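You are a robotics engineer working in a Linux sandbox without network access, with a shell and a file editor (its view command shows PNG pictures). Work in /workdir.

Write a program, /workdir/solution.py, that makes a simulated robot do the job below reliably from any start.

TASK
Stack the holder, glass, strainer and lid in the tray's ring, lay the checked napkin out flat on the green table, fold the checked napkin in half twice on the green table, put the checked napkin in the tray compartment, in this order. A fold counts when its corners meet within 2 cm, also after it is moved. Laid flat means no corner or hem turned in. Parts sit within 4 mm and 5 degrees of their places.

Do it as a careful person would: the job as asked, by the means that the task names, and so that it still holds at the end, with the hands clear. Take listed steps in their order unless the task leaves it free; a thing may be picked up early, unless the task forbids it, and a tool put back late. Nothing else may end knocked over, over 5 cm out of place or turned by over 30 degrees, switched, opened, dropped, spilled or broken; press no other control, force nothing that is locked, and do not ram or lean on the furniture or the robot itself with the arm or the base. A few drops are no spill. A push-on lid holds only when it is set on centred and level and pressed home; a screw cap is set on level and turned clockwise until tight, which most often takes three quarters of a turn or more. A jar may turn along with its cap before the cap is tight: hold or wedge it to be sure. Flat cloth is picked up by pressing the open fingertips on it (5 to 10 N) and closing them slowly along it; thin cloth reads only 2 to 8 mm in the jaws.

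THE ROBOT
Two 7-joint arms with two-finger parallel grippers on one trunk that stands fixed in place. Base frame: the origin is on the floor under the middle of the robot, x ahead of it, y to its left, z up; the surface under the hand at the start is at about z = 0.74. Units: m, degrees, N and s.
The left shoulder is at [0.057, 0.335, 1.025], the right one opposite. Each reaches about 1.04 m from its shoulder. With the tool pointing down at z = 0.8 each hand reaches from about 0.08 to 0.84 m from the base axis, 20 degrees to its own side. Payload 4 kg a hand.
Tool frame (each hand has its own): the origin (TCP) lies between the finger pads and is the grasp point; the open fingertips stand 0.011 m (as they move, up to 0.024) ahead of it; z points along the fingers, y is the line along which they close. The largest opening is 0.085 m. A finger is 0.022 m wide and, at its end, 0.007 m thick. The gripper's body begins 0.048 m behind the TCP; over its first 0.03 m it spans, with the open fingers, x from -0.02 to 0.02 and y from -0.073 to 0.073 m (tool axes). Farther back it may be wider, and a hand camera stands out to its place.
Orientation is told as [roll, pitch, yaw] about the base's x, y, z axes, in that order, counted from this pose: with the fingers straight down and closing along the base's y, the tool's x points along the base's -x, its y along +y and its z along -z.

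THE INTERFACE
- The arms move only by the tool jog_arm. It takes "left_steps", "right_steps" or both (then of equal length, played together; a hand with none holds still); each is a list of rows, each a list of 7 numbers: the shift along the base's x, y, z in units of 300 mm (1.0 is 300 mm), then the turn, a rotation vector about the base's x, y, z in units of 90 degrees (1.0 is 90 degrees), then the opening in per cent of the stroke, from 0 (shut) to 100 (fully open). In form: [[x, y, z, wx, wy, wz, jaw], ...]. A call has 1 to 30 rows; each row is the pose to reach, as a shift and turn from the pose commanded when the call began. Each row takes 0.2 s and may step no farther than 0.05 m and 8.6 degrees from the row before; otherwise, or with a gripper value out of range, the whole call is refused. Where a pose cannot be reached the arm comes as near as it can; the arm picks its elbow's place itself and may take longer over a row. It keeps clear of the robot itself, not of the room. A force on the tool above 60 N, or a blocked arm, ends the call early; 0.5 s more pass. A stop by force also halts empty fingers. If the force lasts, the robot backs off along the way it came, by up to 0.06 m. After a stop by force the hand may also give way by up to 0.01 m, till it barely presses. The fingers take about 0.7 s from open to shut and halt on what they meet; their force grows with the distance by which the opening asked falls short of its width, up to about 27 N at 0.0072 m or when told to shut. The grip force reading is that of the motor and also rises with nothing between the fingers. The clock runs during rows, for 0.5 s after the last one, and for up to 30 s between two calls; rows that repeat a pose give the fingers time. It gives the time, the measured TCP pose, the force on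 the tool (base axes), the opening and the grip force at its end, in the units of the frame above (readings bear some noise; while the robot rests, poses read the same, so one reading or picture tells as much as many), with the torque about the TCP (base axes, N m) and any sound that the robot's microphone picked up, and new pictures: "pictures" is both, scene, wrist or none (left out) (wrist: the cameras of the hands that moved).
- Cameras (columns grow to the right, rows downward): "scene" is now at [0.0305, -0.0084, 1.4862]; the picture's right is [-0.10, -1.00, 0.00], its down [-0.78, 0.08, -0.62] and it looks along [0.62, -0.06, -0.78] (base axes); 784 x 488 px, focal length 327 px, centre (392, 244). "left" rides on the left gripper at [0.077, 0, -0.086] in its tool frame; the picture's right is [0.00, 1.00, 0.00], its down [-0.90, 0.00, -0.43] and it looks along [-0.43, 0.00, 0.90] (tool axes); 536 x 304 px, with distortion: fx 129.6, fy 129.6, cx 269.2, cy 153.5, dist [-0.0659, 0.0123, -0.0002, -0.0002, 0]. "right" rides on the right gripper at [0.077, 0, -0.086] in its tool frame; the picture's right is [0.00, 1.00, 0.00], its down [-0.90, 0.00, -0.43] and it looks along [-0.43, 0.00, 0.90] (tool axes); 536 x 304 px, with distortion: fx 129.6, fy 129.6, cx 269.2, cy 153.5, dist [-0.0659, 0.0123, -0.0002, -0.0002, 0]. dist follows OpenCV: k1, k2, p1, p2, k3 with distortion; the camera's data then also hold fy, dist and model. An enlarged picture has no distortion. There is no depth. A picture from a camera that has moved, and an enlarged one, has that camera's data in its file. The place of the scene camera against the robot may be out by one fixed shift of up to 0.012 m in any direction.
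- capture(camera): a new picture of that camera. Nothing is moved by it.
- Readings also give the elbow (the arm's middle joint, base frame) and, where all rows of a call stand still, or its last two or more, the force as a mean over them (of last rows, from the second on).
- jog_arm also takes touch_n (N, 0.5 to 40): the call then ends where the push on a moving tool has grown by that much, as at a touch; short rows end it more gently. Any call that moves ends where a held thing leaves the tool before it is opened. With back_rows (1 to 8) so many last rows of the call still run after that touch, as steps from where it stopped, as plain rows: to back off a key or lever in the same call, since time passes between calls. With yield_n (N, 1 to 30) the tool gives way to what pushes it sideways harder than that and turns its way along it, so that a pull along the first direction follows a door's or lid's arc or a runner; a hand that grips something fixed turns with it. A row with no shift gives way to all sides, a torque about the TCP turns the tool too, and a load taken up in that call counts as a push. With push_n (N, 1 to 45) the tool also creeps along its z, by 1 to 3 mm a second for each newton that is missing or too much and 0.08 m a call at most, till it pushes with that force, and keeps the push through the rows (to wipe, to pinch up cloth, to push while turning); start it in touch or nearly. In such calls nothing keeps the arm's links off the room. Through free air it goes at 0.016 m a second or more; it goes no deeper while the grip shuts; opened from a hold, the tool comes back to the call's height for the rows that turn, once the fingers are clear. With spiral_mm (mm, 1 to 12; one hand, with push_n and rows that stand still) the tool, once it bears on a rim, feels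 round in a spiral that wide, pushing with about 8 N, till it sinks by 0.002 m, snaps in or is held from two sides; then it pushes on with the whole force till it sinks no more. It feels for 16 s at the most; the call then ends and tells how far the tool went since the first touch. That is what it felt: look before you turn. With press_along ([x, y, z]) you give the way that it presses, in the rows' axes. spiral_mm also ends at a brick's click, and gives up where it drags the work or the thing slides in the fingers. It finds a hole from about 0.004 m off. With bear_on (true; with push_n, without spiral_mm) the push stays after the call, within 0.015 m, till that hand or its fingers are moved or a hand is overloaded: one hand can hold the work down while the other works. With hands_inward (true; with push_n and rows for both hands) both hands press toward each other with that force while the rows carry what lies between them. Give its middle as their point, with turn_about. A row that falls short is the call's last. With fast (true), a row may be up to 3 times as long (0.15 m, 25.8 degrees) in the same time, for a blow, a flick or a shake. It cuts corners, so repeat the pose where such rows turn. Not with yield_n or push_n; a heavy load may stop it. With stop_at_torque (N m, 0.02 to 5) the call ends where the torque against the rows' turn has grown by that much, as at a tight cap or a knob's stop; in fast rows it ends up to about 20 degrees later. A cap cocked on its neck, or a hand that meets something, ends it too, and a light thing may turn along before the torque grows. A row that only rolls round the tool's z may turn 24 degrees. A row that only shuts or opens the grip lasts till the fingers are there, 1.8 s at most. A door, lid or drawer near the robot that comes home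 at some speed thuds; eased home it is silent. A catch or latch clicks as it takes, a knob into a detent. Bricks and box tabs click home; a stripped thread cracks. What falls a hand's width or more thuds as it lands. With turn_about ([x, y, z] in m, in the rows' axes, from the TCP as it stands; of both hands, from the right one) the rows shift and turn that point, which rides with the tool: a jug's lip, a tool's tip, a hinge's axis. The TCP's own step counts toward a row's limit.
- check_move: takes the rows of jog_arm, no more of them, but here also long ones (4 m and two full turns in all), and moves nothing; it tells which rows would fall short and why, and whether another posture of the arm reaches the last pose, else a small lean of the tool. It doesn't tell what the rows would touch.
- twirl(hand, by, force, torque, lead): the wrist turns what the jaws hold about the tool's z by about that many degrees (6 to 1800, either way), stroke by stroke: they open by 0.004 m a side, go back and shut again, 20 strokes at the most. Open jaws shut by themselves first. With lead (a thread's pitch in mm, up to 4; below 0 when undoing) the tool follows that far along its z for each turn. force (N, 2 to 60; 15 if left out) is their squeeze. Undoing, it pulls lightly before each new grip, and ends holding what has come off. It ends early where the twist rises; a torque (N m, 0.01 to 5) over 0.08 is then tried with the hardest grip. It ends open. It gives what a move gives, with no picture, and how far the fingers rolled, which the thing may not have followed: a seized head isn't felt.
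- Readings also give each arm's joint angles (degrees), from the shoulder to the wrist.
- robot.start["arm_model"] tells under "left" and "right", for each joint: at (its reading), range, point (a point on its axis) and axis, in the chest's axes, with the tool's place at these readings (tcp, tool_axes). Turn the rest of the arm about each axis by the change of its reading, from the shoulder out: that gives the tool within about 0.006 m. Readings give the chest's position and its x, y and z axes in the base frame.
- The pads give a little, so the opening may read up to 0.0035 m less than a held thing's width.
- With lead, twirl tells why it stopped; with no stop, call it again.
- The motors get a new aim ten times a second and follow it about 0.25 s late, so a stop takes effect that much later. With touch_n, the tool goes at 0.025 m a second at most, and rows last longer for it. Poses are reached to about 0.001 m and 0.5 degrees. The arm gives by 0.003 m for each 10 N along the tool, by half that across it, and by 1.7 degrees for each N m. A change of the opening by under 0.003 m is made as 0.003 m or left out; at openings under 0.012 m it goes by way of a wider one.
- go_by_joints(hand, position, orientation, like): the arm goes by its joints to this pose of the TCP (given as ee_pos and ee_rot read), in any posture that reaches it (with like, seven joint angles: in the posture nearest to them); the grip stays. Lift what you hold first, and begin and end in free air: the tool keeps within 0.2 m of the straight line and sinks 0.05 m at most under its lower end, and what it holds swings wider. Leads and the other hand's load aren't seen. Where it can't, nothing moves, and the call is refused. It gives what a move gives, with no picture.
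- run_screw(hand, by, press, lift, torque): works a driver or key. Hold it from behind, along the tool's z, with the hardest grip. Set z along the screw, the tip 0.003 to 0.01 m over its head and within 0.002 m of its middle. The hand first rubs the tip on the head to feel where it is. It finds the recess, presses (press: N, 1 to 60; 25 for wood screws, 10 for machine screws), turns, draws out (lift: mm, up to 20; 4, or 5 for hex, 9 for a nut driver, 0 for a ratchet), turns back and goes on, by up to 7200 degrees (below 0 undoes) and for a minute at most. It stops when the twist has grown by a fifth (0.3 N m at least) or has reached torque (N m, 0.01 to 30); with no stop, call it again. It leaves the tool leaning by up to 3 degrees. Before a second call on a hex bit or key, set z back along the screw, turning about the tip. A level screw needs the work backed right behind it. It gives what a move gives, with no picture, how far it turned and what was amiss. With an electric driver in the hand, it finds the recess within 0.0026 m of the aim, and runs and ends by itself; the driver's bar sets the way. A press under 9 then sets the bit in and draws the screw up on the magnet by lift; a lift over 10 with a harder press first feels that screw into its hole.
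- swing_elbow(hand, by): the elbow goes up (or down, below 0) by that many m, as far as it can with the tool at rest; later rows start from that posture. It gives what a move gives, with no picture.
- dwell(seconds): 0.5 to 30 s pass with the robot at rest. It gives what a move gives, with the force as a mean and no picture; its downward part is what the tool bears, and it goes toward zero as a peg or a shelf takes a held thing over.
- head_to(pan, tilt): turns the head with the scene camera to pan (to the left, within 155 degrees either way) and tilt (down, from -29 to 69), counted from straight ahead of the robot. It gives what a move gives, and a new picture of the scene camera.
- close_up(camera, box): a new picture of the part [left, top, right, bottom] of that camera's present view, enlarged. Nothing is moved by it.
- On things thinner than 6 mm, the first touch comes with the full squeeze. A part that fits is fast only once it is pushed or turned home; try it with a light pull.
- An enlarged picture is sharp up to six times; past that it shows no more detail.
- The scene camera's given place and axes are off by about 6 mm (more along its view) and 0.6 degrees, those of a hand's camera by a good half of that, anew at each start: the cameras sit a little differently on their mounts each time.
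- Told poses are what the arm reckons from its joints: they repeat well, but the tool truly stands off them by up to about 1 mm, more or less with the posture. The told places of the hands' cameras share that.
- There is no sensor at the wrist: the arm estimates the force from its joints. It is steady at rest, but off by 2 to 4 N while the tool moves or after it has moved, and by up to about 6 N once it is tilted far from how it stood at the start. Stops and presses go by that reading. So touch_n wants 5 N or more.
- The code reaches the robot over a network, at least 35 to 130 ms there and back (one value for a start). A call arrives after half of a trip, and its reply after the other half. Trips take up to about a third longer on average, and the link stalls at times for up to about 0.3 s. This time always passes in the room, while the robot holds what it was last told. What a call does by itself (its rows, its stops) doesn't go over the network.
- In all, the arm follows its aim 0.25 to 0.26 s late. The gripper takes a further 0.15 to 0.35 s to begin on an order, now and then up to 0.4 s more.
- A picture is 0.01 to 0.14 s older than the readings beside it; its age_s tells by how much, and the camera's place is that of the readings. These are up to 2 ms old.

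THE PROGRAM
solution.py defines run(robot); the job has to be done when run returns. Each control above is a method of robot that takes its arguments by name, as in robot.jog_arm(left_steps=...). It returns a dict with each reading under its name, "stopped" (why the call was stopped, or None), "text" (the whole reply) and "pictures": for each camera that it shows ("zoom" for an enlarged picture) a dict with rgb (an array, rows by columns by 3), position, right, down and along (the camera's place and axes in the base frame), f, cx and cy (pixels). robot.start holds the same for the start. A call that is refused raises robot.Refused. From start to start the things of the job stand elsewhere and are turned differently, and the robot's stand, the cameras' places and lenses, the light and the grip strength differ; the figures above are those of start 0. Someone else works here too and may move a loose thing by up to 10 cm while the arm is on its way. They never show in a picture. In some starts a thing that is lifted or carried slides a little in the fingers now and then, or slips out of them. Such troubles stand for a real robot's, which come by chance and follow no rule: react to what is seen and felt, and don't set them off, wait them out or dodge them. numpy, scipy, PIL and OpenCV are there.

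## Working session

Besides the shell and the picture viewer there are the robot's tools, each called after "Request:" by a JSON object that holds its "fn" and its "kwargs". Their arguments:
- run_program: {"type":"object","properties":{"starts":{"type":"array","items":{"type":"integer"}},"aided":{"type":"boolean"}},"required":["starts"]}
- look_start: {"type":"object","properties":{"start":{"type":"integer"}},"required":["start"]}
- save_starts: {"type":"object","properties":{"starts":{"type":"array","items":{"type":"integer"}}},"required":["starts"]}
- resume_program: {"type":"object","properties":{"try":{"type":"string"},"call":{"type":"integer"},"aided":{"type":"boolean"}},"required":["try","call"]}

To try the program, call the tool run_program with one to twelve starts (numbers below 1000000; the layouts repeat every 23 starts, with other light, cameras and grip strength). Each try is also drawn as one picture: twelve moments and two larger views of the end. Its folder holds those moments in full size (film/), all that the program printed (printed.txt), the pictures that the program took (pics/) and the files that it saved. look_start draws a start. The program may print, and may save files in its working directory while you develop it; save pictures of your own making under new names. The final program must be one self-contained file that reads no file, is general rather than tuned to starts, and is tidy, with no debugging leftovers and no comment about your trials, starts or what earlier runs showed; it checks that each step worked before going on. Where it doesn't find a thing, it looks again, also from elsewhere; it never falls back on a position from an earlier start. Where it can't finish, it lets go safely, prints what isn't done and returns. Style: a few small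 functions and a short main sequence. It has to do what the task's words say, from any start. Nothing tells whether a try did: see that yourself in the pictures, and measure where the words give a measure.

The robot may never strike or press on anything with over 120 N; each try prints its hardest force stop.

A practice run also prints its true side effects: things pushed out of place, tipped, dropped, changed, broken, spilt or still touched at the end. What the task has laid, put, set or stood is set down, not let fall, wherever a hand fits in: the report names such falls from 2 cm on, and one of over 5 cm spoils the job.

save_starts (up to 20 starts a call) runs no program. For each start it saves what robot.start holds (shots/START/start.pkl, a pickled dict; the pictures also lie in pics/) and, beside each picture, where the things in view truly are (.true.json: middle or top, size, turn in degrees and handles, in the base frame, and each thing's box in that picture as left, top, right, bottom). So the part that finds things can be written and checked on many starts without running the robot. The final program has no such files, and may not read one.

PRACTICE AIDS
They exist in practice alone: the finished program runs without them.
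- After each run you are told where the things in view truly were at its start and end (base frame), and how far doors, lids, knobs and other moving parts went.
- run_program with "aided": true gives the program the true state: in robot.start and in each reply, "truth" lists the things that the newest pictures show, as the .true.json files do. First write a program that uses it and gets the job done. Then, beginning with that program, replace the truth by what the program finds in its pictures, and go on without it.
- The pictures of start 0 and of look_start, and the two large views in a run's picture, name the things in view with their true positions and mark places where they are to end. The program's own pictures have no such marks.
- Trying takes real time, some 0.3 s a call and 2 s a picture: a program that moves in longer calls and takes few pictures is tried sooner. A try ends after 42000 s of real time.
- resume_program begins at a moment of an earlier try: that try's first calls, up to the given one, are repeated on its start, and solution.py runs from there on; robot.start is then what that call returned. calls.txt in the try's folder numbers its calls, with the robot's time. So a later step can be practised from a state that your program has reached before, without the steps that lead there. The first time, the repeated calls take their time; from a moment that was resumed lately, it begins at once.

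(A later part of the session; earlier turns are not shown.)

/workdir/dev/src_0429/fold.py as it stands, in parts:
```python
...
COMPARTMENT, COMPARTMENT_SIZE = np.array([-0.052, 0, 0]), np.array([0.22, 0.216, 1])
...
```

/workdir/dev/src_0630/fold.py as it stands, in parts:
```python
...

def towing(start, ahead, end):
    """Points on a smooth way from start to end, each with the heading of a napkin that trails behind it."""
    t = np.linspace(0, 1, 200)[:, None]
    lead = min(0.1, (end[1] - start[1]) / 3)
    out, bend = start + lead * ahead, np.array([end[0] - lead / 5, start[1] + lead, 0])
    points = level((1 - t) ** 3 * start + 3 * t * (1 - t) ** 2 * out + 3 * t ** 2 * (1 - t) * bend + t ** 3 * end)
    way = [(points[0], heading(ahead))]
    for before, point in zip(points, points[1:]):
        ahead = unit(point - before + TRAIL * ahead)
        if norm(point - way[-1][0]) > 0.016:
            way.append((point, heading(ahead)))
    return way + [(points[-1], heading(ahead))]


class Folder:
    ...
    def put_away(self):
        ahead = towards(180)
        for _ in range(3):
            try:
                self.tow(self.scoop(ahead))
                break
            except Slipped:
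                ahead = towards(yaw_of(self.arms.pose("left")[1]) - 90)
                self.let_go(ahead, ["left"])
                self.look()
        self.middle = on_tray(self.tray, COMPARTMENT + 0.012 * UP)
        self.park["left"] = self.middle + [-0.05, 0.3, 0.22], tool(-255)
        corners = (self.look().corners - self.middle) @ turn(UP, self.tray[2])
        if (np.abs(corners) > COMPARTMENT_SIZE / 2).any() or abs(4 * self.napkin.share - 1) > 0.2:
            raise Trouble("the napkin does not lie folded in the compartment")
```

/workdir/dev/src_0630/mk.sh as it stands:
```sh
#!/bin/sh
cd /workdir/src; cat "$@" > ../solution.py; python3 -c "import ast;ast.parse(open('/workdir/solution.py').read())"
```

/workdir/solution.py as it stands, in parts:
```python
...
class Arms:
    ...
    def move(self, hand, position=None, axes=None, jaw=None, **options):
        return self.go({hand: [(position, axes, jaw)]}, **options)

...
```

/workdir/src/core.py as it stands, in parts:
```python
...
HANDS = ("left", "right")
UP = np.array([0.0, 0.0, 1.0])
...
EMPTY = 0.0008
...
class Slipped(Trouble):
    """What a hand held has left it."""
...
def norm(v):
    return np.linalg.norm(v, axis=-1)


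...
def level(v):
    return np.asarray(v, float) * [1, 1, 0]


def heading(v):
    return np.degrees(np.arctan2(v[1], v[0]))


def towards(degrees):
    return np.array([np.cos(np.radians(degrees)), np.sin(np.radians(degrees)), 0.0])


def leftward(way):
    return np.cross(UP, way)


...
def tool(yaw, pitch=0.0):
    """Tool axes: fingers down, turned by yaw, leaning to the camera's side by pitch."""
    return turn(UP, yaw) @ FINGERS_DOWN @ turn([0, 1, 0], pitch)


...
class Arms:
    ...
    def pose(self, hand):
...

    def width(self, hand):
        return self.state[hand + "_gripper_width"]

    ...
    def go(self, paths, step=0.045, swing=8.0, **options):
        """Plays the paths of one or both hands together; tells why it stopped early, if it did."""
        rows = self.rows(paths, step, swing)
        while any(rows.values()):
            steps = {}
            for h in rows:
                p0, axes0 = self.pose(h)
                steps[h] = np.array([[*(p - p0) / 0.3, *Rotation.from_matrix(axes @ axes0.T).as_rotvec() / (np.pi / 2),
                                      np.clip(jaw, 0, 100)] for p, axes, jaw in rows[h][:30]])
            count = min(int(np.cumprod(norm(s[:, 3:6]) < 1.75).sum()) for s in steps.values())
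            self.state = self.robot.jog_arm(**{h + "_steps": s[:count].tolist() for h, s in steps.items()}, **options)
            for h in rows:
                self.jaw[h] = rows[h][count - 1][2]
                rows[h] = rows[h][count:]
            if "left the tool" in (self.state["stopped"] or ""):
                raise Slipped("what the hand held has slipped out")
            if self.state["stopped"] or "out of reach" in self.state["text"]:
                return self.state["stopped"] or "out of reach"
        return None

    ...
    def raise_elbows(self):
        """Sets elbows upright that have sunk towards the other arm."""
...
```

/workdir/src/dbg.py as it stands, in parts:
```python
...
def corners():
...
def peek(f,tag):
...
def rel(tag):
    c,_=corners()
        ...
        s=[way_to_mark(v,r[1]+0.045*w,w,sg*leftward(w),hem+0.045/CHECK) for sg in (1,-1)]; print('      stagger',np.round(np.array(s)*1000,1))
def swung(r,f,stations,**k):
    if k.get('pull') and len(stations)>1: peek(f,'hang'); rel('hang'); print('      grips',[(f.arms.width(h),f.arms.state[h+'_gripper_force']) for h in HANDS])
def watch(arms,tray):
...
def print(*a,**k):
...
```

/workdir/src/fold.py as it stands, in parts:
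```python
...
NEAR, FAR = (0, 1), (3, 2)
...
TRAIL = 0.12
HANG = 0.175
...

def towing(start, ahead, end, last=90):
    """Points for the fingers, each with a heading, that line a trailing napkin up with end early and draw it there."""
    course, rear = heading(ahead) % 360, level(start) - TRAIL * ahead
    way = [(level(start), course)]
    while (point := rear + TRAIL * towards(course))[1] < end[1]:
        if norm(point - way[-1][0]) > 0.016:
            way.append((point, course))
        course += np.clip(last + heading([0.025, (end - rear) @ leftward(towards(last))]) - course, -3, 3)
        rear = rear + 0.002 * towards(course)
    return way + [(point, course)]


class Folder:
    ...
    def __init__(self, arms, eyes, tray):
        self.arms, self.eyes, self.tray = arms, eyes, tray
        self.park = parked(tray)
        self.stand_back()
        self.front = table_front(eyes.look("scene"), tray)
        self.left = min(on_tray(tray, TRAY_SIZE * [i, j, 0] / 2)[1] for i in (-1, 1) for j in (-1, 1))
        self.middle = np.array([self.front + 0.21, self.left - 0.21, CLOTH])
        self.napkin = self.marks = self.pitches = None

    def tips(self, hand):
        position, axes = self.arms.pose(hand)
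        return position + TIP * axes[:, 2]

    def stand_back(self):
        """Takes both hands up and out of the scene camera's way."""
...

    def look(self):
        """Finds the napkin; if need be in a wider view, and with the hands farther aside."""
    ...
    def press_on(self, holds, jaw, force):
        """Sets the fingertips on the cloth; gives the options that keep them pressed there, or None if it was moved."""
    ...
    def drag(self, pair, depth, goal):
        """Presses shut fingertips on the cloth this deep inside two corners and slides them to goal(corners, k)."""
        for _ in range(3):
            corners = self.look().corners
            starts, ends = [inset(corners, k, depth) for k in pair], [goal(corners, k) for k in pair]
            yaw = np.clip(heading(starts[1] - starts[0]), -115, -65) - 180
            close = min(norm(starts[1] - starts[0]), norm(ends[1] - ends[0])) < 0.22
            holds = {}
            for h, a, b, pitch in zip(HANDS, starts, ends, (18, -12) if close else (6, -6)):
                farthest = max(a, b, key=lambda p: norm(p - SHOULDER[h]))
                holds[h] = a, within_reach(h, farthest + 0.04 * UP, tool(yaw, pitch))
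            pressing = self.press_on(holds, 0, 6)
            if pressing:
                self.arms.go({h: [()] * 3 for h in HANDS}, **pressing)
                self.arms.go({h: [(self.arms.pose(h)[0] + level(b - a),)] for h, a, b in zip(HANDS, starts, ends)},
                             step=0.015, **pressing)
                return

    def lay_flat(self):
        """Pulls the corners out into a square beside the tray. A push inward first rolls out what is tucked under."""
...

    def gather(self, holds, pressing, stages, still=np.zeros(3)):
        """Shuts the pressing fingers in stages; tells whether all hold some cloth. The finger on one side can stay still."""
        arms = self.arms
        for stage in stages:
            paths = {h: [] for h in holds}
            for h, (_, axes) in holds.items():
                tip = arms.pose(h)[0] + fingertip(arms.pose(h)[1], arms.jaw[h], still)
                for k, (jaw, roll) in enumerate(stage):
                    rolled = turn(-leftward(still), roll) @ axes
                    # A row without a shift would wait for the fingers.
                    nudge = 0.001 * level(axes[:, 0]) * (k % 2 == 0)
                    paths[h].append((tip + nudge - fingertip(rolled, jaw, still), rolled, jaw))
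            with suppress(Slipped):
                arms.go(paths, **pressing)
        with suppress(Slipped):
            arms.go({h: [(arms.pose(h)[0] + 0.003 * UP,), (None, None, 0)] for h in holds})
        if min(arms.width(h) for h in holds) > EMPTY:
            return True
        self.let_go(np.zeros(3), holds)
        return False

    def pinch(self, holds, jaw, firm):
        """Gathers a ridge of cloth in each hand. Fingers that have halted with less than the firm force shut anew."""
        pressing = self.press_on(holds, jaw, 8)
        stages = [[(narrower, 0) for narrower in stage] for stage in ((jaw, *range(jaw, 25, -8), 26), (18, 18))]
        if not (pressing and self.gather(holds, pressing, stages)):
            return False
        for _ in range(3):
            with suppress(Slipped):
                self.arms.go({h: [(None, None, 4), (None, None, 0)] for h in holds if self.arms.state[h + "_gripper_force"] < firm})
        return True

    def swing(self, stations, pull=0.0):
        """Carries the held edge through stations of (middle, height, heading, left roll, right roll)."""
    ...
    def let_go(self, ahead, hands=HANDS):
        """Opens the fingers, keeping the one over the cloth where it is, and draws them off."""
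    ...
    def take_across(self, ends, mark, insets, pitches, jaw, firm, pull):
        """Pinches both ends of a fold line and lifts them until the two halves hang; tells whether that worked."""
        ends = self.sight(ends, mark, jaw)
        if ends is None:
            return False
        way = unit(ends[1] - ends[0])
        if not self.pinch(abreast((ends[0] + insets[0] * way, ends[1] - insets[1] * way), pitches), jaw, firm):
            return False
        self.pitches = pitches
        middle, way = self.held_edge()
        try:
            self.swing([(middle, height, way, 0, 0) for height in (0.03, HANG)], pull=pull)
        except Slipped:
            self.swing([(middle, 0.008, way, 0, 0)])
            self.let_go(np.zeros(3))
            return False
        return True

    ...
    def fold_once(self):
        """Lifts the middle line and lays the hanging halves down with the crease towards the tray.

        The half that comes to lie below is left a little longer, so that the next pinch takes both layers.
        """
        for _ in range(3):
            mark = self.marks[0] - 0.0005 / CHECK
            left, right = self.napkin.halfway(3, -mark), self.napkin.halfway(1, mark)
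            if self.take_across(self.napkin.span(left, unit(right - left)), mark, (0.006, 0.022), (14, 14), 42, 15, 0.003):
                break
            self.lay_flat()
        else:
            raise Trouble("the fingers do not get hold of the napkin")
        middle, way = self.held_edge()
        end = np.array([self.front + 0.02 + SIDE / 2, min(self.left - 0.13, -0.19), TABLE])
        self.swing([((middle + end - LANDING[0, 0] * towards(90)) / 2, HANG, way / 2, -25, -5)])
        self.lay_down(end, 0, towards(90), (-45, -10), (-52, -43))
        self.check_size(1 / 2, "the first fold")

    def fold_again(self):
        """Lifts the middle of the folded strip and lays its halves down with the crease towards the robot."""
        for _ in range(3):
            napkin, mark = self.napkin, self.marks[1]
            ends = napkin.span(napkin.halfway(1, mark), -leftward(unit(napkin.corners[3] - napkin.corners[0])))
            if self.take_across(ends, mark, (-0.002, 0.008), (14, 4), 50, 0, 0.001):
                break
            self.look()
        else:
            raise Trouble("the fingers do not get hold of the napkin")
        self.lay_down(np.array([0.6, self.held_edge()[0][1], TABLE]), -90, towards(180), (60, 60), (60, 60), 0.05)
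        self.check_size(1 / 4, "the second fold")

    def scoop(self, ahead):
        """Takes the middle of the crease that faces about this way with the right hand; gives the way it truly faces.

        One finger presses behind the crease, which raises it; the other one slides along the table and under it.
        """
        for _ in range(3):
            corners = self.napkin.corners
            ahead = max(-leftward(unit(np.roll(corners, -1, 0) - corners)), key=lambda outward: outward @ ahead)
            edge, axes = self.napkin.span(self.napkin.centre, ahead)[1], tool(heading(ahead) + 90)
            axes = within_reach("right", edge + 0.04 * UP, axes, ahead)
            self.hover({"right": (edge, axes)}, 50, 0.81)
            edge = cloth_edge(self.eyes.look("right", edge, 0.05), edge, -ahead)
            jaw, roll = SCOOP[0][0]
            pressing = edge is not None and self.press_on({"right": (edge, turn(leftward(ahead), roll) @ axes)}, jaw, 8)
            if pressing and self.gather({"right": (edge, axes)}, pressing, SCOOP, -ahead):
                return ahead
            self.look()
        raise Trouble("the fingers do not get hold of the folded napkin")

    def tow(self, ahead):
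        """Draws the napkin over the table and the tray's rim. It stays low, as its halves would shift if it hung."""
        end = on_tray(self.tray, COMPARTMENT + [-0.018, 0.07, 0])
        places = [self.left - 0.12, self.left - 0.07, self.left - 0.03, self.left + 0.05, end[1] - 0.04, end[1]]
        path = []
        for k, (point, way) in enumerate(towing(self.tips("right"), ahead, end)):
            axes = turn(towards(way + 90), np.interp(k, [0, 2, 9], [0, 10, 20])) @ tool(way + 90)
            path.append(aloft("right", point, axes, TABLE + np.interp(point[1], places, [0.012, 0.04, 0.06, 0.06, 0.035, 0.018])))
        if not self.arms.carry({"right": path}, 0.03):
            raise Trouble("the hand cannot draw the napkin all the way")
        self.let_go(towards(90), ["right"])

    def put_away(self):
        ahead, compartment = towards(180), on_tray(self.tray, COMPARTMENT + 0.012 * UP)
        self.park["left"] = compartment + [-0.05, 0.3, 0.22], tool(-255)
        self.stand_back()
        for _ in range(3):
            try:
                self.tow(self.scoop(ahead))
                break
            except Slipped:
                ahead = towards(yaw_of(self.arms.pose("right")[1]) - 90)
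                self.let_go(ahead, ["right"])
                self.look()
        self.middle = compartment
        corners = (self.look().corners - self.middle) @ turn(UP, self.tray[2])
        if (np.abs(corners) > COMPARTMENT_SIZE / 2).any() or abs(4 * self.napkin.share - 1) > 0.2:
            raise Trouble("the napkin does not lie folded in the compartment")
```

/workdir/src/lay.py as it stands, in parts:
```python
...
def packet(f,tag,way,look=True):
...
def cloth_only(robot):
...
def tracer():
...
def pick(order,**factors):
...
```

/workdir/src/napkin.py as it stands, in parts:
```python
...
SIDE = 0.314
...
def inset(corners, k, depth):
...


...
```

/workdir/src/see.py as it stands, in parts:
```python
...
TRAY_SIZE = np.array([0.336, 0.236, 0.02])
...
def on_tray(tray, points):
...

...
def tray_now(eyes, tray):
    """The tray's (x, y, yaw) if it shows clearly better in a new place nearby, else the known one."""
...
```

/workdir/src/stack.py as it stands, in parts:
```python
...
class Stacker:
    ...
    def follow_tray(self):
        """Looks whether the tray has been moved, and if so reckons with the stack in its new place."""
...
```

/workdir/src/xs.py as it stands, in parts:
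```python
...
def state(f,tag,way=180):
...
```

View /tmp/a.png

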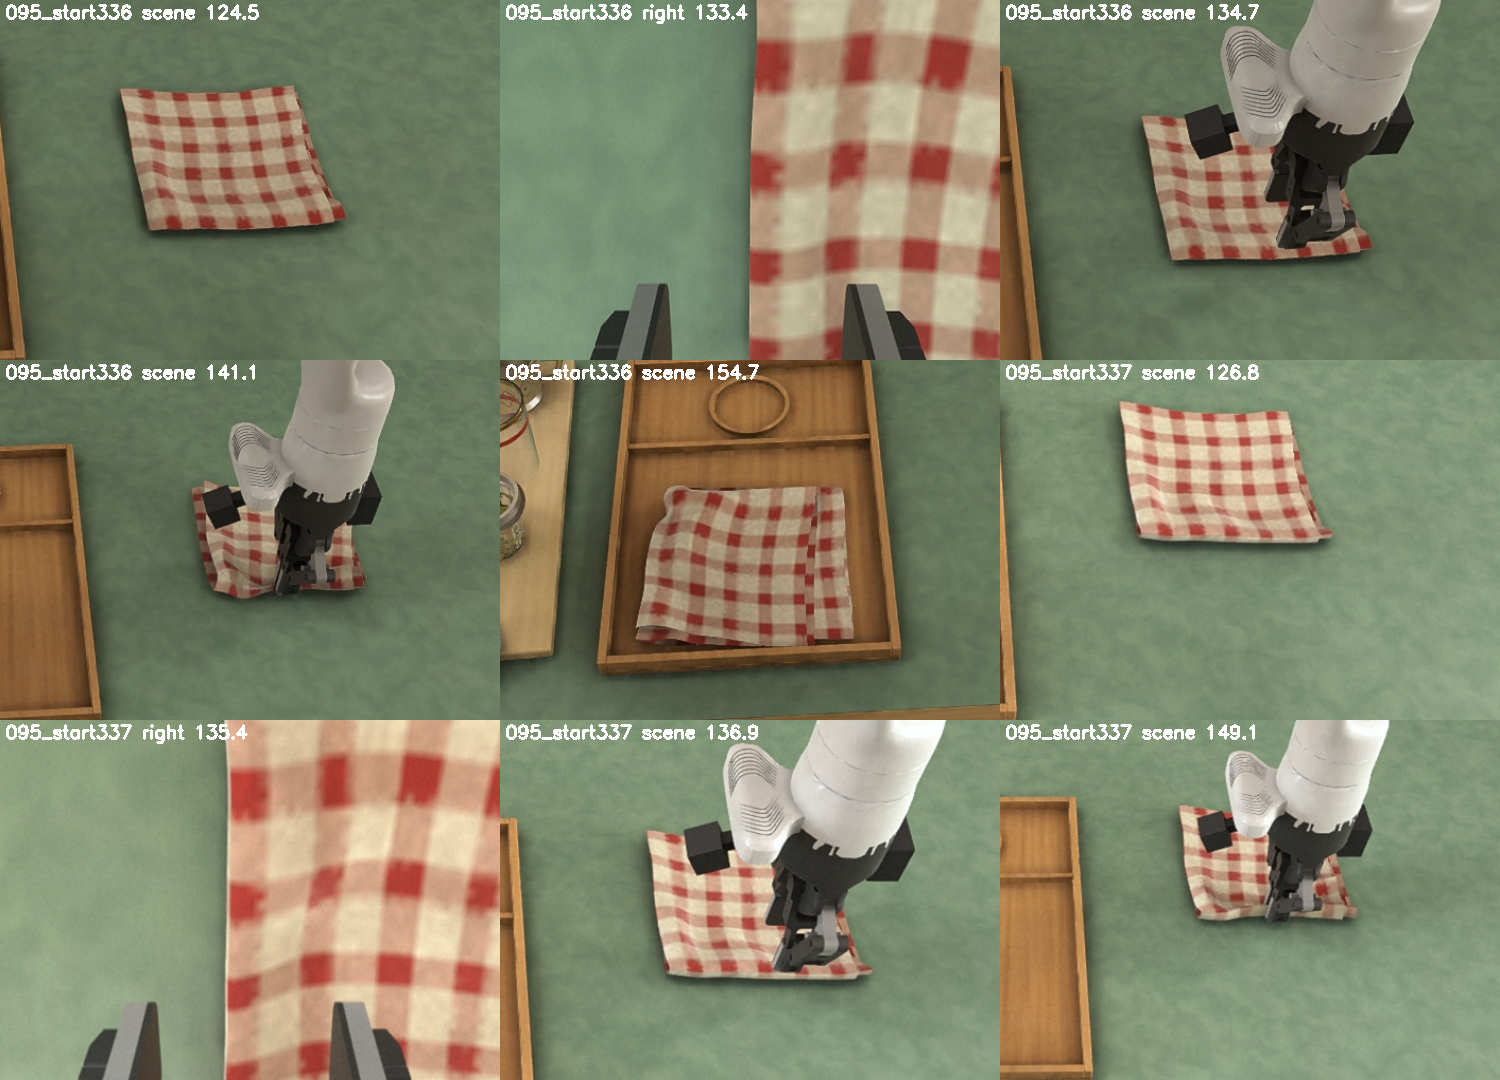

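```bash
cd /workdir/src; cat stack.py
```

```text
# ---------------------------------------------------------------- stacking

CRUISE = 0.90
LOOKOUTS = [(0.02, 0.23), (0.02, 0), (0, 0.4), (0.18, 0.15), (-0.12, 0.23), (0, -0.23)]
LIKELY, SURE = 0.2, 0.28


def hand_points(position, axes, width):
    """Points on the outside of the gripper and its camera."""
    tip, half = fingertips(width), width / 2
    slices = [(0.011, half + 0.007, tip), (0.011, half + 0.012, tip - 0.018), (0.012, half + 0.024, tip - 0.036),
              (0.02, half + 0.031, -0.048), (0.02, 0.073, -0.078), (0.04, 0.06, -0.11), (0.045, 0.045, -0.16)]
    points = [(i * x, j * y, z) for x, y, z in slices for i in (-1, 0, 1) for j in (-1, 1)]
    points += [(i * 0.011, j * half, tip) for i in (-1, 1) for j in (-1, 1)]
    points += [(i * 0.02, j, -0.048) for i in (-1, 0, 1) for j in (-0.02, 0, 0.02)]
    points += [(i * x, j, z) for i in (-1, 1) for x, z in ((0.06, -0.07), (0.095, -0.085)) for j in (-0.022, 0.022)]
    return position + np.array(points) @ axes.T


def clearance(position, axes, width, things):
    points = hand_points(position, axes, width)
    return min([thing.gap(points) for thing in things] + [points[:, 2].min() - TABLE + 0.005])


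def wall_gap(tray, points):
    """Distance from the nearest of these points to the tray's walls."""
    local = (points - on_tray(tray, np.zeros(3))) @ turn(UP, tray[2])
    walls = [np.abs((np.abs(local - middle) - size / 2)[:, :2].max(1)) for middle, size in
             ((0, TRAY_SIZE - 0.007), (COMPARTMENT, COMPARTMENT_SIZE + 0.007))]
    return np.maximum(np.minimum(*walls) - 0.008, local[:, 2] - TRAY_SIZE[2]).min()


def opening(hold, play=0.024):
    return min(STROKE, hold.width + play)


def grip_at(part, axes, hold):
    """Where the TCP has to be to hold the part."""
    return part.foot + part.axis * hold.height - axes[:, 2] * (fingertips(hold.width) - hold.depth)


def above(position, axes):
    """The point at cruising height from which the fingers come in along their own line."""
    return position - axes[:, 2] * max(0.05, (CRUISE - position[2]) / -axes[2, 2])


def turn_between(axes, other):
    return np.degrees(Rotation.from_matrix(axes @ other.T).magnitude())


def cheapest(options):
    return min(options, key=lambda option: option[0], default=(np.inf, None))


def carried(part, foot, spin):
    """The turn that stands the part upright and then spins it, and the part standing on foot after that."""
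    rotation = turn(UP, spin) @ align(part.axis, UP)
    return rotation, Sighting(part.shape, foot, UP, handle=None if part.handle is None else rotation @ part.handle)


def laid_down(shape, place, tilt, way):
    """The part on the tray's floor at place, its top leaning this way by tilt."""
    axis = turn(leftward(way), tilt) @ UP
    return Sighting(shape, level(place - axis * shape.height / 2) + UP * (FLOOR - shape.lowest(axis)), axis)


class Planner:
    """Chooses how the left hand takes a part and puts it down: clear of the others, and unlike the grips that missed."""

    def __init__(self, tray, stack, others, missed):
        self.tray, self.stack, self.others, self.missed = tray, stack, others, missed

    def grips(self, part, hold, pitch, now):
        """Yields (cost, tool axes) for the ways in which the fingers get at the part at this angle to its axis."""
        for yaw in np.arange(0, 360, 10) + heading(align(part.axis, UP) @ now[:, 1]) - 90:
            axes = align(UP, part.axis) @ tool(yaw, pitch)
            position, lean = grip_at(part, axes, hold), angle(axes[:, 2], -UP)
            if lean < 50 and reachable("left", position, axes) and reachable("left", above(position, axes), axes):
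                path = [position - back * axes[:, 2] for back in (0, 0.025, 0.05)]
                room = min(min(clearance(p, axes, opening(hold), self.others),
                               part.handle_gap(hand_points(p, axes, hold.width)) + 0.004) for p in path)
                cost = 0.5 * max(0, lean - 20) + 0.05 * abs(twist("left", position, axes)) + 0.15 * turn_between(axes, now)
                cost += 9000 * max(0, 0.005 - wall_gap(self.tray, hand_points(position, axes, opening(hold))))
                cost += 150 * sum(turn_between(axes, other) < 16 for other in self.missed)
                if room > 0.002:
                    yield cost + 6000 * max(0, 0.014 - room), axes

    def placing(self, part, axes, seat):
        """The least awkward spin with which the hand can stand the part on seat, and its cost."""
        best, hold = (np.inf, None), part.shape.hold
        for spin in np.arange(0, 360, 10) + bearing("left", seat) - 180 - yaw_of(align(part.axis, UP) @ axes):
            rotation, placed = carried(part, seat, spin)
            position, there = grip_at(placed, rotation @ axes, hold), rotation @ axes
            cost = 0.3 * abs(twist("left", position, there))
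            if placed.handle is not None:
                outward = placed.handle @ towards(self.tray[2])
                cost += 200 * max(0, outward - 0.8, -0.4 - outward)
            if cost < best[0] and reachable("left", position + 0.06 * UP, there):
                room = clearance(position, there, hold.width + 0.012, self.stack)
                best = cheapest([best, (cost + 6000 * max(0, 0.008 - room), spin)])
        return best

    def stacking(self, part, seat, now):
        """Tool axes with which the part can be both taken and stacked, and their cost."""
        options = [(cost + abs(pitch), axes) for pitch in (15, 20, 25, 30, 40, 50, 55, -15, -30, -45, -55)
                   for cost, axes in self.grips(part, part.shape.hold, pitch, now)]
        best = np.inf, None
        for cost, axes in sorted(options, key=lambda option: option[0]):
            if cost < best[0]:
                best = cheapest([best, (cost + self.placing(part, axes, seat)[0], axes)])
        return best

    def turning(self, part, seat, now):
        """How to take a part that lies badly and lay it better in the empty compartment.

        Gives the cost, and the tool axes for taking it, those for laying it, and the part as laid.
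        """
        shape, place, options = part.shape, on_tray(self.tray, COMPARTMENT), []
        takes = {pitch: cheapest((cost + 60 * abs(axes[2, 1]), axes) for cost, axes in self.grips(part, shape.waist, pitch, now))
                 for pitch in range(-180, 180, 15)}
        for tilt, aside in product(shape.leave, (-135, -105, -75, 75, 105, 135)):
            if tilt < max(91, angle(part.axis, UP) - 30):
                way = towards(bearing("left", place) + aside)
                laid, rested = laid_down(shape, place, tilt, way), laid_down(shape, place, shape.lying[0] * (tilt > 70), way)
                after = tilt + min(200, self.stacking(rested, seat, now)[0])
                options += [(cost + more + after + 60 * abs(there[2, 1]), (axes, there, laid))
                            for pitch, (cost, axes) in takes.items() if axes is not None
                            for more, there in self.grips(laid, shape.waist, pitch, axes)
                            if part.handle is None or (there @ axes.T @ part.handle)[2] > -0.3]
        return cheapest(options)


def near_line(point, a, b, distance=0.11):
    point, a, b = level(point), level(a), level(b)
    t = np.clip((point - a) @ (b - a) / ((b - a) @ (b - a) + 1e-9), 0, 1)
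    return norm(a + t * (b - a) - point) < distance


class Stacker:
    """Builds the stack with the left hand."""

    def __init__(self, arms, eyes, tray):
        self.arms, self.eyes, self.tray = arms, eyes, tray
        self.stack, self.loose, self.missed, self.turning = [], {}, [], None

    def seat(self, shape):
        return level(self.stack[0].foot + self.stack[-1].foot) / 2 + UP * (FLOOR + shape.seat)

    def rise(self):
        position, axes = self.arms.pose("left")
        height = max([CRUISE] + [part.top[2] + 0.05 for part in self.stack])
        if position[2] < height - 0.003:
            back = position - 0.03 * axes[:, 2]
            self.arms.go({"left": [(back,), (level(back) + UP * max(height, back[2]),)]})

    def find_ring(self):
        """Looks closely at either end of the tray for the ring, which is the bottom of the stack."""
        for end in (0, 180, 0, 180):
            tray = self.tray + [0, 0, end]
            place = on_tray(tray, RING_PLACE)
            axes = tool(bearing("left", place) - 180, 15)
            self.rise()
            self.arms.travel({"left": (place - 0.09 * axes[:, 2], axes)})
            views = [self.eyes.look("left", place, 0.075)]
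            ring = measure(Sighting(RING, place, UP), views, np.diag([0.003, 0.003, 0.0001]), 0.002 * np.eye(3)[:2])
            if ring.score > 0.45:
                self.eyes.shift_scene(level(ring.foot - place))
                self.tray, self.stack = tray + level(ring.foot - place), [ring]
                return
            if end:
                self.rise()
                self.tray = survey(self.arms, self.eyes)
        raise Trouble("the tray's ring is not to be seen")

    def follow_tray(self):
        """Looks whether the tray has been moved, and if so reckons with the stack in its new place."""
        tray = tray_now(self.eyes, self.tray)
        shift = on_tray(tray, RING_PLACE) - on_tray(self.tray, RING_PLACE)
        if norm(shift) > 0.006:
            self.tray = tray
            self.stack = [Sighting(part.shape, part.foot + shift, UP, part.score, part.handle) for part in self.stack]

    def others(self, shape):
        return [part for other, part in self.loose.items() if other is not shape] + self.stack

    def look_around(self, around, half):
        """Notes the loose parts that show near this point and are not known yet."""
        views, wanted = self.eyes.both(around, half), PARTS[len(self.stack) - 1:]
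        for shape in wanted[::-1]:
            if shape not in self.loose:
                part = spot(shape, views, around, 1.7 * half, None, self.others(shape))
                if part.score > (0.8 * LIKELY if shape is wanted[0] else SURE):
                    self.loose[shape] = part

    def find(self, shape, lookouts):
        """Looks from one lookout after another, beside the tray and over it, until the part is seen."""
        for _ in LOOKOUTS:
            if shape not in self.loose:
                around = np.append(self.tray[:2] + next(lookouts), TABLE + 0.04)
                self.rise()
                self.arms.travel({"left": aloft("left", around + 0.03 * towards(-270), tool(-270), 0.96)})
                self.look_around(around, 0.17)
        if shape not in self.loose:
            raise Trouble(f"the {shape.name} is not to be seen")
        return self.loose[shape]

    def planner(self, shape):
        return Planner(self.tray, self.stack, self.others(shape), self.missed)

    def choose_grip(self, part):
        """The hold and tool axes to stack the part with, else to turn it over with, else only to look at it from."""
        planner, seat, now = self.planner(part.shape), self.seat(part.shape), self.arms.pose("left")[1]
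        cost, axes = planner.stacking(part, seat, now)
        if cost > 200:
            detour, self.turning = planner.turning(part, seat, now)
            if detour < cost + 30:
                return part.shape.waist, self.turning[0]
        if axes is not None:
            return part.shape.hold, axes
        return None, within_reach("left", part.middle + 0.15 * UP, tool(bearing("left", part.middle) - 180))

    def approach(self, shape):
        """Brings the open fingers right over the part, looking until it is where it was thought to be."""
        checked, lookouts = False, cycle(LOOKOUTS)
        for tries in range(14):
            part, (here, now) = self.find(shape, lookouts), self.arms.pose("left")
            hold, axes = self.choose_grip(part)
            position = grip_at(part, axes, hold or shape.hold)
            ready = position - axes[:, 2] * (hold.back if hold else 0.12)
            if hold and checked and norm(here - ready) < 0.006 + 0.001 * tries and turn_between(axes, now) < 4 + tries:
                return part, hold, axes
            if norm(np.cross(here - ready, axes[:, 2])) > 0.03 or turn_between(axes, now) > 25:
                self.rise()
                ready = above(position, axes)
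            self.arms.travel({"left": (ready, axes)}, jaw=100 * opening(hold or shape.hold) / STROKE)
            seen = self.loose[shape] = spot(shape, self.eyes.both(part.middle), part.middle, 0.06, part, self.stack)
            checked = seen.score > SURE or seen.score > LIKELY and seen.near(part)
            if seen.score < LIKELY:
                self.loose.clear()
        raise Trouble(f"the hand finds no way to take the {shape.name}")

    def pick(self, part, hold, axes):
        """Takes the part; tells whether that worked."""
        position = grip_at(part, axes, hold)
        self.arms.move("left", position - hold.back * axes[:, 2], axes)
        if self.arms.move("left", position, axes, touch_n=8):
            return False
        self.arms.move("left", jaw=0)
        return abs(self.arms.width("left") - hold.width + 0.0007) < 0.003

    def turn_over(self, part):
        """Carries the held part to the tray's empty compartment and lays it down there as planned."""
        (position, _), (_, axes, laid) = self.arms.pose("left"), self.turning
        goal = grip_at(laid, axes, part.shape.waist)
        tops = [other.top[2] + 0.065 for other in self.others(part.shape) if near_line(other.middle, position, goal)]
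        height = max([position[2] + 0.055, goal[2] + 0.055, *tops])
        self.arms.move("left", level(position) + UP * height)
        self.arms.travel({"left": (level(goal) + UP * height, axes)})
        self.arms.move("left", goal + 0.015 * UP, axes)
        self.arms.move("left", goal - 0.01 * UP, step=0.004, touch_n=6)

    def place(self, part):
        """Carries the held part to the stack and stands it on its seat, else back where it was; tells if it got home."""
        arms, shape, seat = self.arms, part.shape, self.seat(part.shape)
        position, axes = arms.pose("left")
        spin = self.planner(shape).placing(part, axes, seat)[1]
        if spin is None:
            return False
        over = level(seat) + UP * (self.stack[-1].top[2] + 0.018)
        rotation, placed = carried(part, over, spin)
        bottom, away = part.foot[2] + shape.lowest(part.axis), level(part.foot - over)
        low = max([bottom + 0.03, over[2] * (norm(away) < 0.18)] +
                  [other.top[2] + 0.02 for other in self.others(shape)[:-len(self.stack)] if near_line(other.middle, part.foot, over)])
        goal = over + rotation @ (position - part.foot)
        high = goal + UP * max(0, low - over[2])
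        way = [(position + UP * (low - bottom), axes), (high + unit(away) * min(0.1, norm(away)), rotation @ axes),
               (high, rotation @ axes), (goal, rotation @ axes)]
        arms.move("left", *way[0], step=0.015)
        arms.travel({"left": way[1]})
        arms.go({"left": way[2:]})
        if any(self.line_up(placed) and self.lower(placed) for _ in range(3)):
            return True
        arms.go({"left": way[:0:-1]})
        arms.travel({"left": way[0]})
        arms.move("left", position - 0.01 * UP, step=0.004, touch_n=6)
        return False

    def line_up(self, placed):
        """Looks how the part sits in the fingers and brings it upright to where it should be; tells if that worked."""
        shape, over = placed.shape, placed.foot
        for doubt in (1, 1, 2, 1):
            if self.arms.width("left") < shape.hold.width - 0.012:
                raise Slipped(f"the {shape.name} has slipped out")
            position, axes = self.arms.pose("left")
            shift = doubt * np.array([0.006 * axes[:, 0], 0.0015 * axes[:, 1], 0.006 * axes[:, 2]])
            swivel = doubt * np.array([0.03 * axes[:, 0], 0.17 * axes[:, 1]])
            part = measure(placed, self.eyes.both(placed.middle), shift, swivel)
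            if part.score > 0.23:
                rotation = align(part.axis, UP) if angle(part.axis, UP) > 2 else np.eye(3)
                pivot = part.foot + part.axis * shape.height * 0.75
                self.arms.move("left", over + UP * shape.height * 0.75 + rotation @ (position - pivot), rotation @ axes)
                if norm(level(part.foot - over)) < 0.003 and angle(part.axis, UP) < 3:
                    return True
        return False

    def lower(self, part):
        """Lowers the part until it touches, feeling for the ring if need be; tells whether it got home."""
        position = self.arms.pose("left")[0]
        home = position + UP * (FLOOR + part.shape.seat - part.foot[2])
        self.arms.move("left", position - 0.008 * UP)
        self.arms.move("left", home - 0.008 * UP, step=0.003, touch_n=6)
        if part.shape is HOLDER and 0.004 < self.arms.pose("left")[0][2] - home[2] < 0.012:
            self.arms.go({"left": [()] * 3}, push_n=8, press_along=[0, 0, -1], spiral_mm=3)
        if self.arms.pose("left")[0][2] - home[2] < 0.0045:
            return True
        self.arms.move("left", position)
        return False

    def release(self, hold):
        self.arms.move("left", jaw=100 * opening(hold, 0.018) / STROKE)
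        position, axes = self.arms.pose("left")
        self.arms.move("left", position - axes[:, 2] * (hold.back + 0.023))

    def seated(self, shape, felt):
        """Looks for the part that was let go, and counts it to the stack if it sits right, as the hand may have felt."""
        meant = Sighting(shape, self.seat(shape), UP)
        self.loose.pop(shape, None)
        below = level(self.arms.pose("left")[0]) + UP * (TABLE + 0.04)
        if norm(level(below - meant.foot)) < 0.1:
            part = measure(meant, self.eyes.both(meant.middle), 0.003 * np.eye(3), 0.04 * np.eye(3)[:2])
            aside, high = norm(level(part.middle - meant.middle)), abs(part.middle[2] - meant.middle[2])
            if part.score > (0.23 if felt else 0.32) and aside < 0.003 and high < 0.003 and angle(part.axis, UP) < 6.5:
                self.stack.append(Sighting(shape, part.middle - UP * shape.height / 2, UP, part.score, part.handle))
                return True
            if part.score > 0.32:
                self.loose[shape] = part
                return False
        self.rise()
        self.look_around(below, 0.14)
        return False

    def add(self, shape):
        for _ in range(10):
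            part, hold, axes = self.approach(shape)
            self.missed.append(axes)
            felt = False
            with suppress(Slipped):
                if self.pick(part, hold, axes):
                    self.missed.clear()
                    self.follow_tray()
                    felt = self.place(part) if hold is shape.hold else self.turn_over(part)
            self.release(hold)
            self.follow_tray()
            if self.seated(shape, felt):
                return
        raise Trouble(f"the {shape.name} is not on the stack")

    def build(self):
        self.find_ring()
        for shape in PARTS:
            self.add(shape)
        self.rise()

    def check(self):
        """Looks once more whether the lid is on top of the stack."""
        lid = self.stack[-1]
        seen = measure(lid, [self.eyes.look("scene", lid.middle, 0.1)], np.diag([0.003, 0.003, 0.001]), 0.05 * np.eye(3)[:2])
        if seen.score < 0.26 or norm(seen.top - lid.top) > 0.006:
            raise Trouble("the stack does not stand as it was built")
```

```bash
cd /workdir/src; cp fold.py old/fold_095.py; python3 - <<'EOF'
import re
s=open('fold.py').read()
def rep(a,b):
    global s
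    assert s.count(a)==1,a
    s=s.replace(a,b)
rep('def towing(start, ahead, end, last=90):','def towing(start, ahead, end):')
rep('course += np.clip(last + heading([0.025, (end - rear) @ leftward(towards(last))]) - course, -3, 3)','course += np.clip(heading([end[0] - rear[0], 0.025]) - course, -3, 3)')
rep('''        self.left = min(on_tray(tray, TRAY_SIZE * [i, j, 0] / 2)[1] for i in (-1, 1) for j in (-1, 1))
''','')
rep('''    def tips(self, hand):''','''    @property
    def left(self):
        """The y at which the tray begins."""
        return min(on_tray(self.tray, TRAY_SIZE * [i, j, 0] / 2)[1] for i in (-1, 1) for j in (-1, 1))

    def tips(self, hand):''')
rep('''        if min(arms.width(h) for h in holds) > EMPTY:
            return True
        self.let_go(np.zeros(3), holds)
        return False

    def pinch(self, holds, jaw, firm):
        """Gathers a ridge of cloth in each hand. Fingers that have halted with less than the firm force shut anew."""
        pressing = self.press_on(holds, jaw, 8)
        stages = [[(narrower, 0) for narrower in stage] for stage in ((jaw, *range(jaw, 25, -8), 26), (18, 18))]
        if not (pressing and self.gather(holds, pressing, stages)):
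            return False
        for _ in range(3):
            with suppress(Slipped):
                self.arms.go({h: [(None, None, 4), (None, None, 0)] for h in holds if self.arms.state[h + "_gripper_force"] < firm})
        return True
''','''        for _ in range(3):
            with suppress(Slipped):
                arms.go({h: [(None, None, 4), (None, None, 0)] for h in firm if arms.state[h + "_gripper_force"] < 15})
        if min(arms.width(h) for h in holds) > EMPTY:
            return True
        self.let_go(np.zeros(3), holds)
        return False

    def pinch(self, holds, jaw, firm):
        """Gathers a ridge of cloth in each hand; tells whether that worked."""
        pressing = self.press_on(holds, jaw, 8)
        stages = [[(narrower, 0) for narrower in stage] for stage in ((jaw, *range(jaw, 25, -8), 26), (18, 18))]
        return bool(pressing) and self.gather(holds, pressing, stages, firm)
''')
rep('''    def gather(self, holds, pressing, stages, still=np.zeros(3)):
        """Shuts the pressing fingers in stages; tells whether all hold some cloth. The finger on one side can stay still."""
''','''    def gather(self, holds, pressing, stages, firm=(), still=np.zeros(3)):
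        """Shuts the pressing fingers in stages; tells whether all hold some cloth.

        The firm hands shut anew if they have halted on loose cloth. The finger on one side can stay still.
        """
''')
rep('SCOOP, -ahead):','SCOOP, still=-ahead):')
rep('''            self.swing([(middle, height, way, 0, 0) for height in (0.03, HANG)], pull=pull)
        except Slipped:
            self.swing([(middle, 0.008, way, 0, 0)])
''','''            self.swing([(middle, height, way, 0, 0) for height in (0.03, HANG)], pull=pull)
        except Slipped:
            with suppress(Slipped):
                self.swing([(middle, 0.008, way, 0, 0)])
''')
rep('(14, 14), 42, 15, 0.003)','(14, 14), 42, HANDS, 0.003)')
rep('''            if self.take_across(ends, mark, (-0.002, 0.008), (14, 4), 50, 0, 0.001):
                break
            self.look()
''','''            if self.take_across(ends, mark, (-0.001, 0.008), (14, 4), 50, ["right"], 0.001):
                break
            self.straighten()
''')
rep('''    def fold_again(self):''','''    def straighten(self):
        """Pulls both ends of the folded strip, which draws out a ridge across it."""
        for pair, x in ((NEAR, self.front + 0.04), (FAR, self.front + SIDE + 0.01)):
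            self.drag(pair, 0.025, lambda corners, k: np.array([x, *inset(corners, k, 0.025)[1:]]))
        self.look()

    def fold_again(self):''')
rep('COMPARTMENT + [-0.018, 0.07, 0]','COMPARTMENT + [-0.006, 0.07, 0]')
rep('''        ahead, compartment = towards(180), on_tray(self.tray, COMPARTMENT + 0.012 * UP)
        self.park["left"] = compartment + [-0.05, 0.3, 0.22], tool(-255)
        self.stand_back()
''','''        self.park["left"] = np.array([0.45, self.tray[1] + 0.38, 1.0]), tool(-255)
        self.stand_back()
        self.arms.raise_elbows()
        ahead, self.tray = towards(180), tray_now(self.eyes, self.tray)
''')
rep('''        self.middle = compartment
''','''        self.middle = on_tray(self.tray, COMPARTMENT + 0.012 * UP)
''')
rep('(np.abs(corners) > COMPARTMENT_SIZE / 2).any()','(np.abs(corners) > COMPARTMENT_SIZE / 2 + 0.008).any()')
open('fold.py','w').write(s)

s=open('core.py').read()
rep('''        while any(rows.values()):
            try:
                if not self.go(rows):
                    break
            except Slipped:
                # Fingers that settle on bunched cloth are reported like a slip.
                if min(self.width(h) for h in paths) < EMPTY:
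                    raise
            nearest = sum(norm([row[0] for row in rows[h]] - self.pose(h)[0]) for h in rows).argmin()
            rows = {h: rows[h][nearest + 1:] for h in rows}
''','''        while any(rows.values()):
            # Fingers that settle on bunched cloth are reported like a slip.
            with suppress(Slipped):
                rows = rows if self.go(rows) else {}
            if min(self.width(h) for h in paths) < EMPTY:
                raise Slipped("the napkin has slipped out")
            if rows:
                nearest = sum(norm([row[0] for row in rows[h]] - self.pose(h)[0]) for h in rows).argmin()
                rows = {h: rows[h][nearest + 1:] for h in rows}
''')
open('core.py','w').write(s)
s=open('stack.py').read()
rep('''        lid = self.stack[-1]
''','''        self.follow_tray()
        lid = self.stack[-1]
''')
open('stack.py','w').write(s)
EOF
python3 - <<'EOF'
import os; os.chdir('/workdir/src')
exec(open('lg.py').read())
def towing0(start, ahead, end, last=90):
    course, rear = heading(ahead) % 360, level(start) - TRAIL * ahead
    way = [(level(start), course)]
    while (point := rear + TRAIL * towards(course))[1] < end[1]:
        if norm(point - way[-1][0]) > 0.016:
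            way.append((point, course))
        course += np.clip(last + heading([0.025, (end - rear) @ leftward(towards(last))]) - course, -3, 3)
        rear = rear + 0.002 * towards(course)
    return way + [(point, course)]
a=towing0(np.array([0.6,-0.26,0]),towards(180),np.array([0.52,0.12,0])); b=towing(np.array([0.6,-0.26,0]),towards(180),np.array([0.52,0.12,0]))
print(len(a),len(b),max(norm(p[0]-q[0]) for p,q in zip(a,b)))
EOF
```

```text
30 30 1.3092278833360675e-16
```

```bash
cd /workdir/src; python3 - <<'EOF'
s=open('fold.py').read()
a='''            self.swing([(middle, height, way, 0, 0) for height in (0.03, HANG)], pull=pull)
'''
assert a in s
s=s.replace(a,'''            self.swing([(middle, 0.035, way, 0, 0)], pull)
            self.swing([(middle, HANG, way, 0, 0)])
''')
open('fold.py','w').write(s)
s=open('dbg.py').read()
a="def swung(r,f,stations,**k):\n    if k.get('pull') and len(stations)>1:"
assert a in s
s=s.replace(a,"def swung(r,f,stations,*a,**k):\n    if len(stations)==1 and stations[0][1]==HANG and stations[0][3]==0:")
open('dbg.py','w').write(s)
EOF
cat > xe.py <<'EOF'
def dev(robot):
    v=pick([7,8,9,12,2,1,13,3,14,15,16,18],lose=['no','right','left']); tracer()
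    f=cloth_only(robot); f.lay_flat(); f.fold_once(); sw=f.swing; st=f.straighten
    def s2(stations,pull=0.0):
        sw(stations,pull)
        if pull and v['lose']!='no':
            h=v['lose']; v['lose']='no'; f.arms.move(h,jaw=25); f.arms.move(h,jaw=0); raise Slipped('test')
    def s3():
        peek(f,'lost'); rel('lost'); st(); rel('straight'); c,_=corners()
        print('## straight',[np.round((c[a]-c[b])[:2]*1000).astype(int).tolist() for a,b in ((3,0),(2,1),(1,0))])
    f.swing=s2; f.straighten=s3
    try: f.fold_again()
    finally: packet(f,f"fold2 top {round(TRUTH['checked napkin']['top_z']*1000-740)}",180,False)
    try: f.put_away()
    finally: packet(f,'final',88,False); print('## box',np.round((f.napkin.corners-f.middle)[:,:2]*1000).astype(int).tolist())
EOF
./mk.sh $(cat ALL) dbg.py lay.py xs.py xe.py; python3 -m pyflakes ../solution.py 2>/dev/null | head; python3 -c "print([345+l for l in [7,8,9,12,2,1,13,3,14,15,16,18]])"
```

```text
[352, 353, 354, 357, 347, 346, 358, 348, 359, 360, 361, 363]
```

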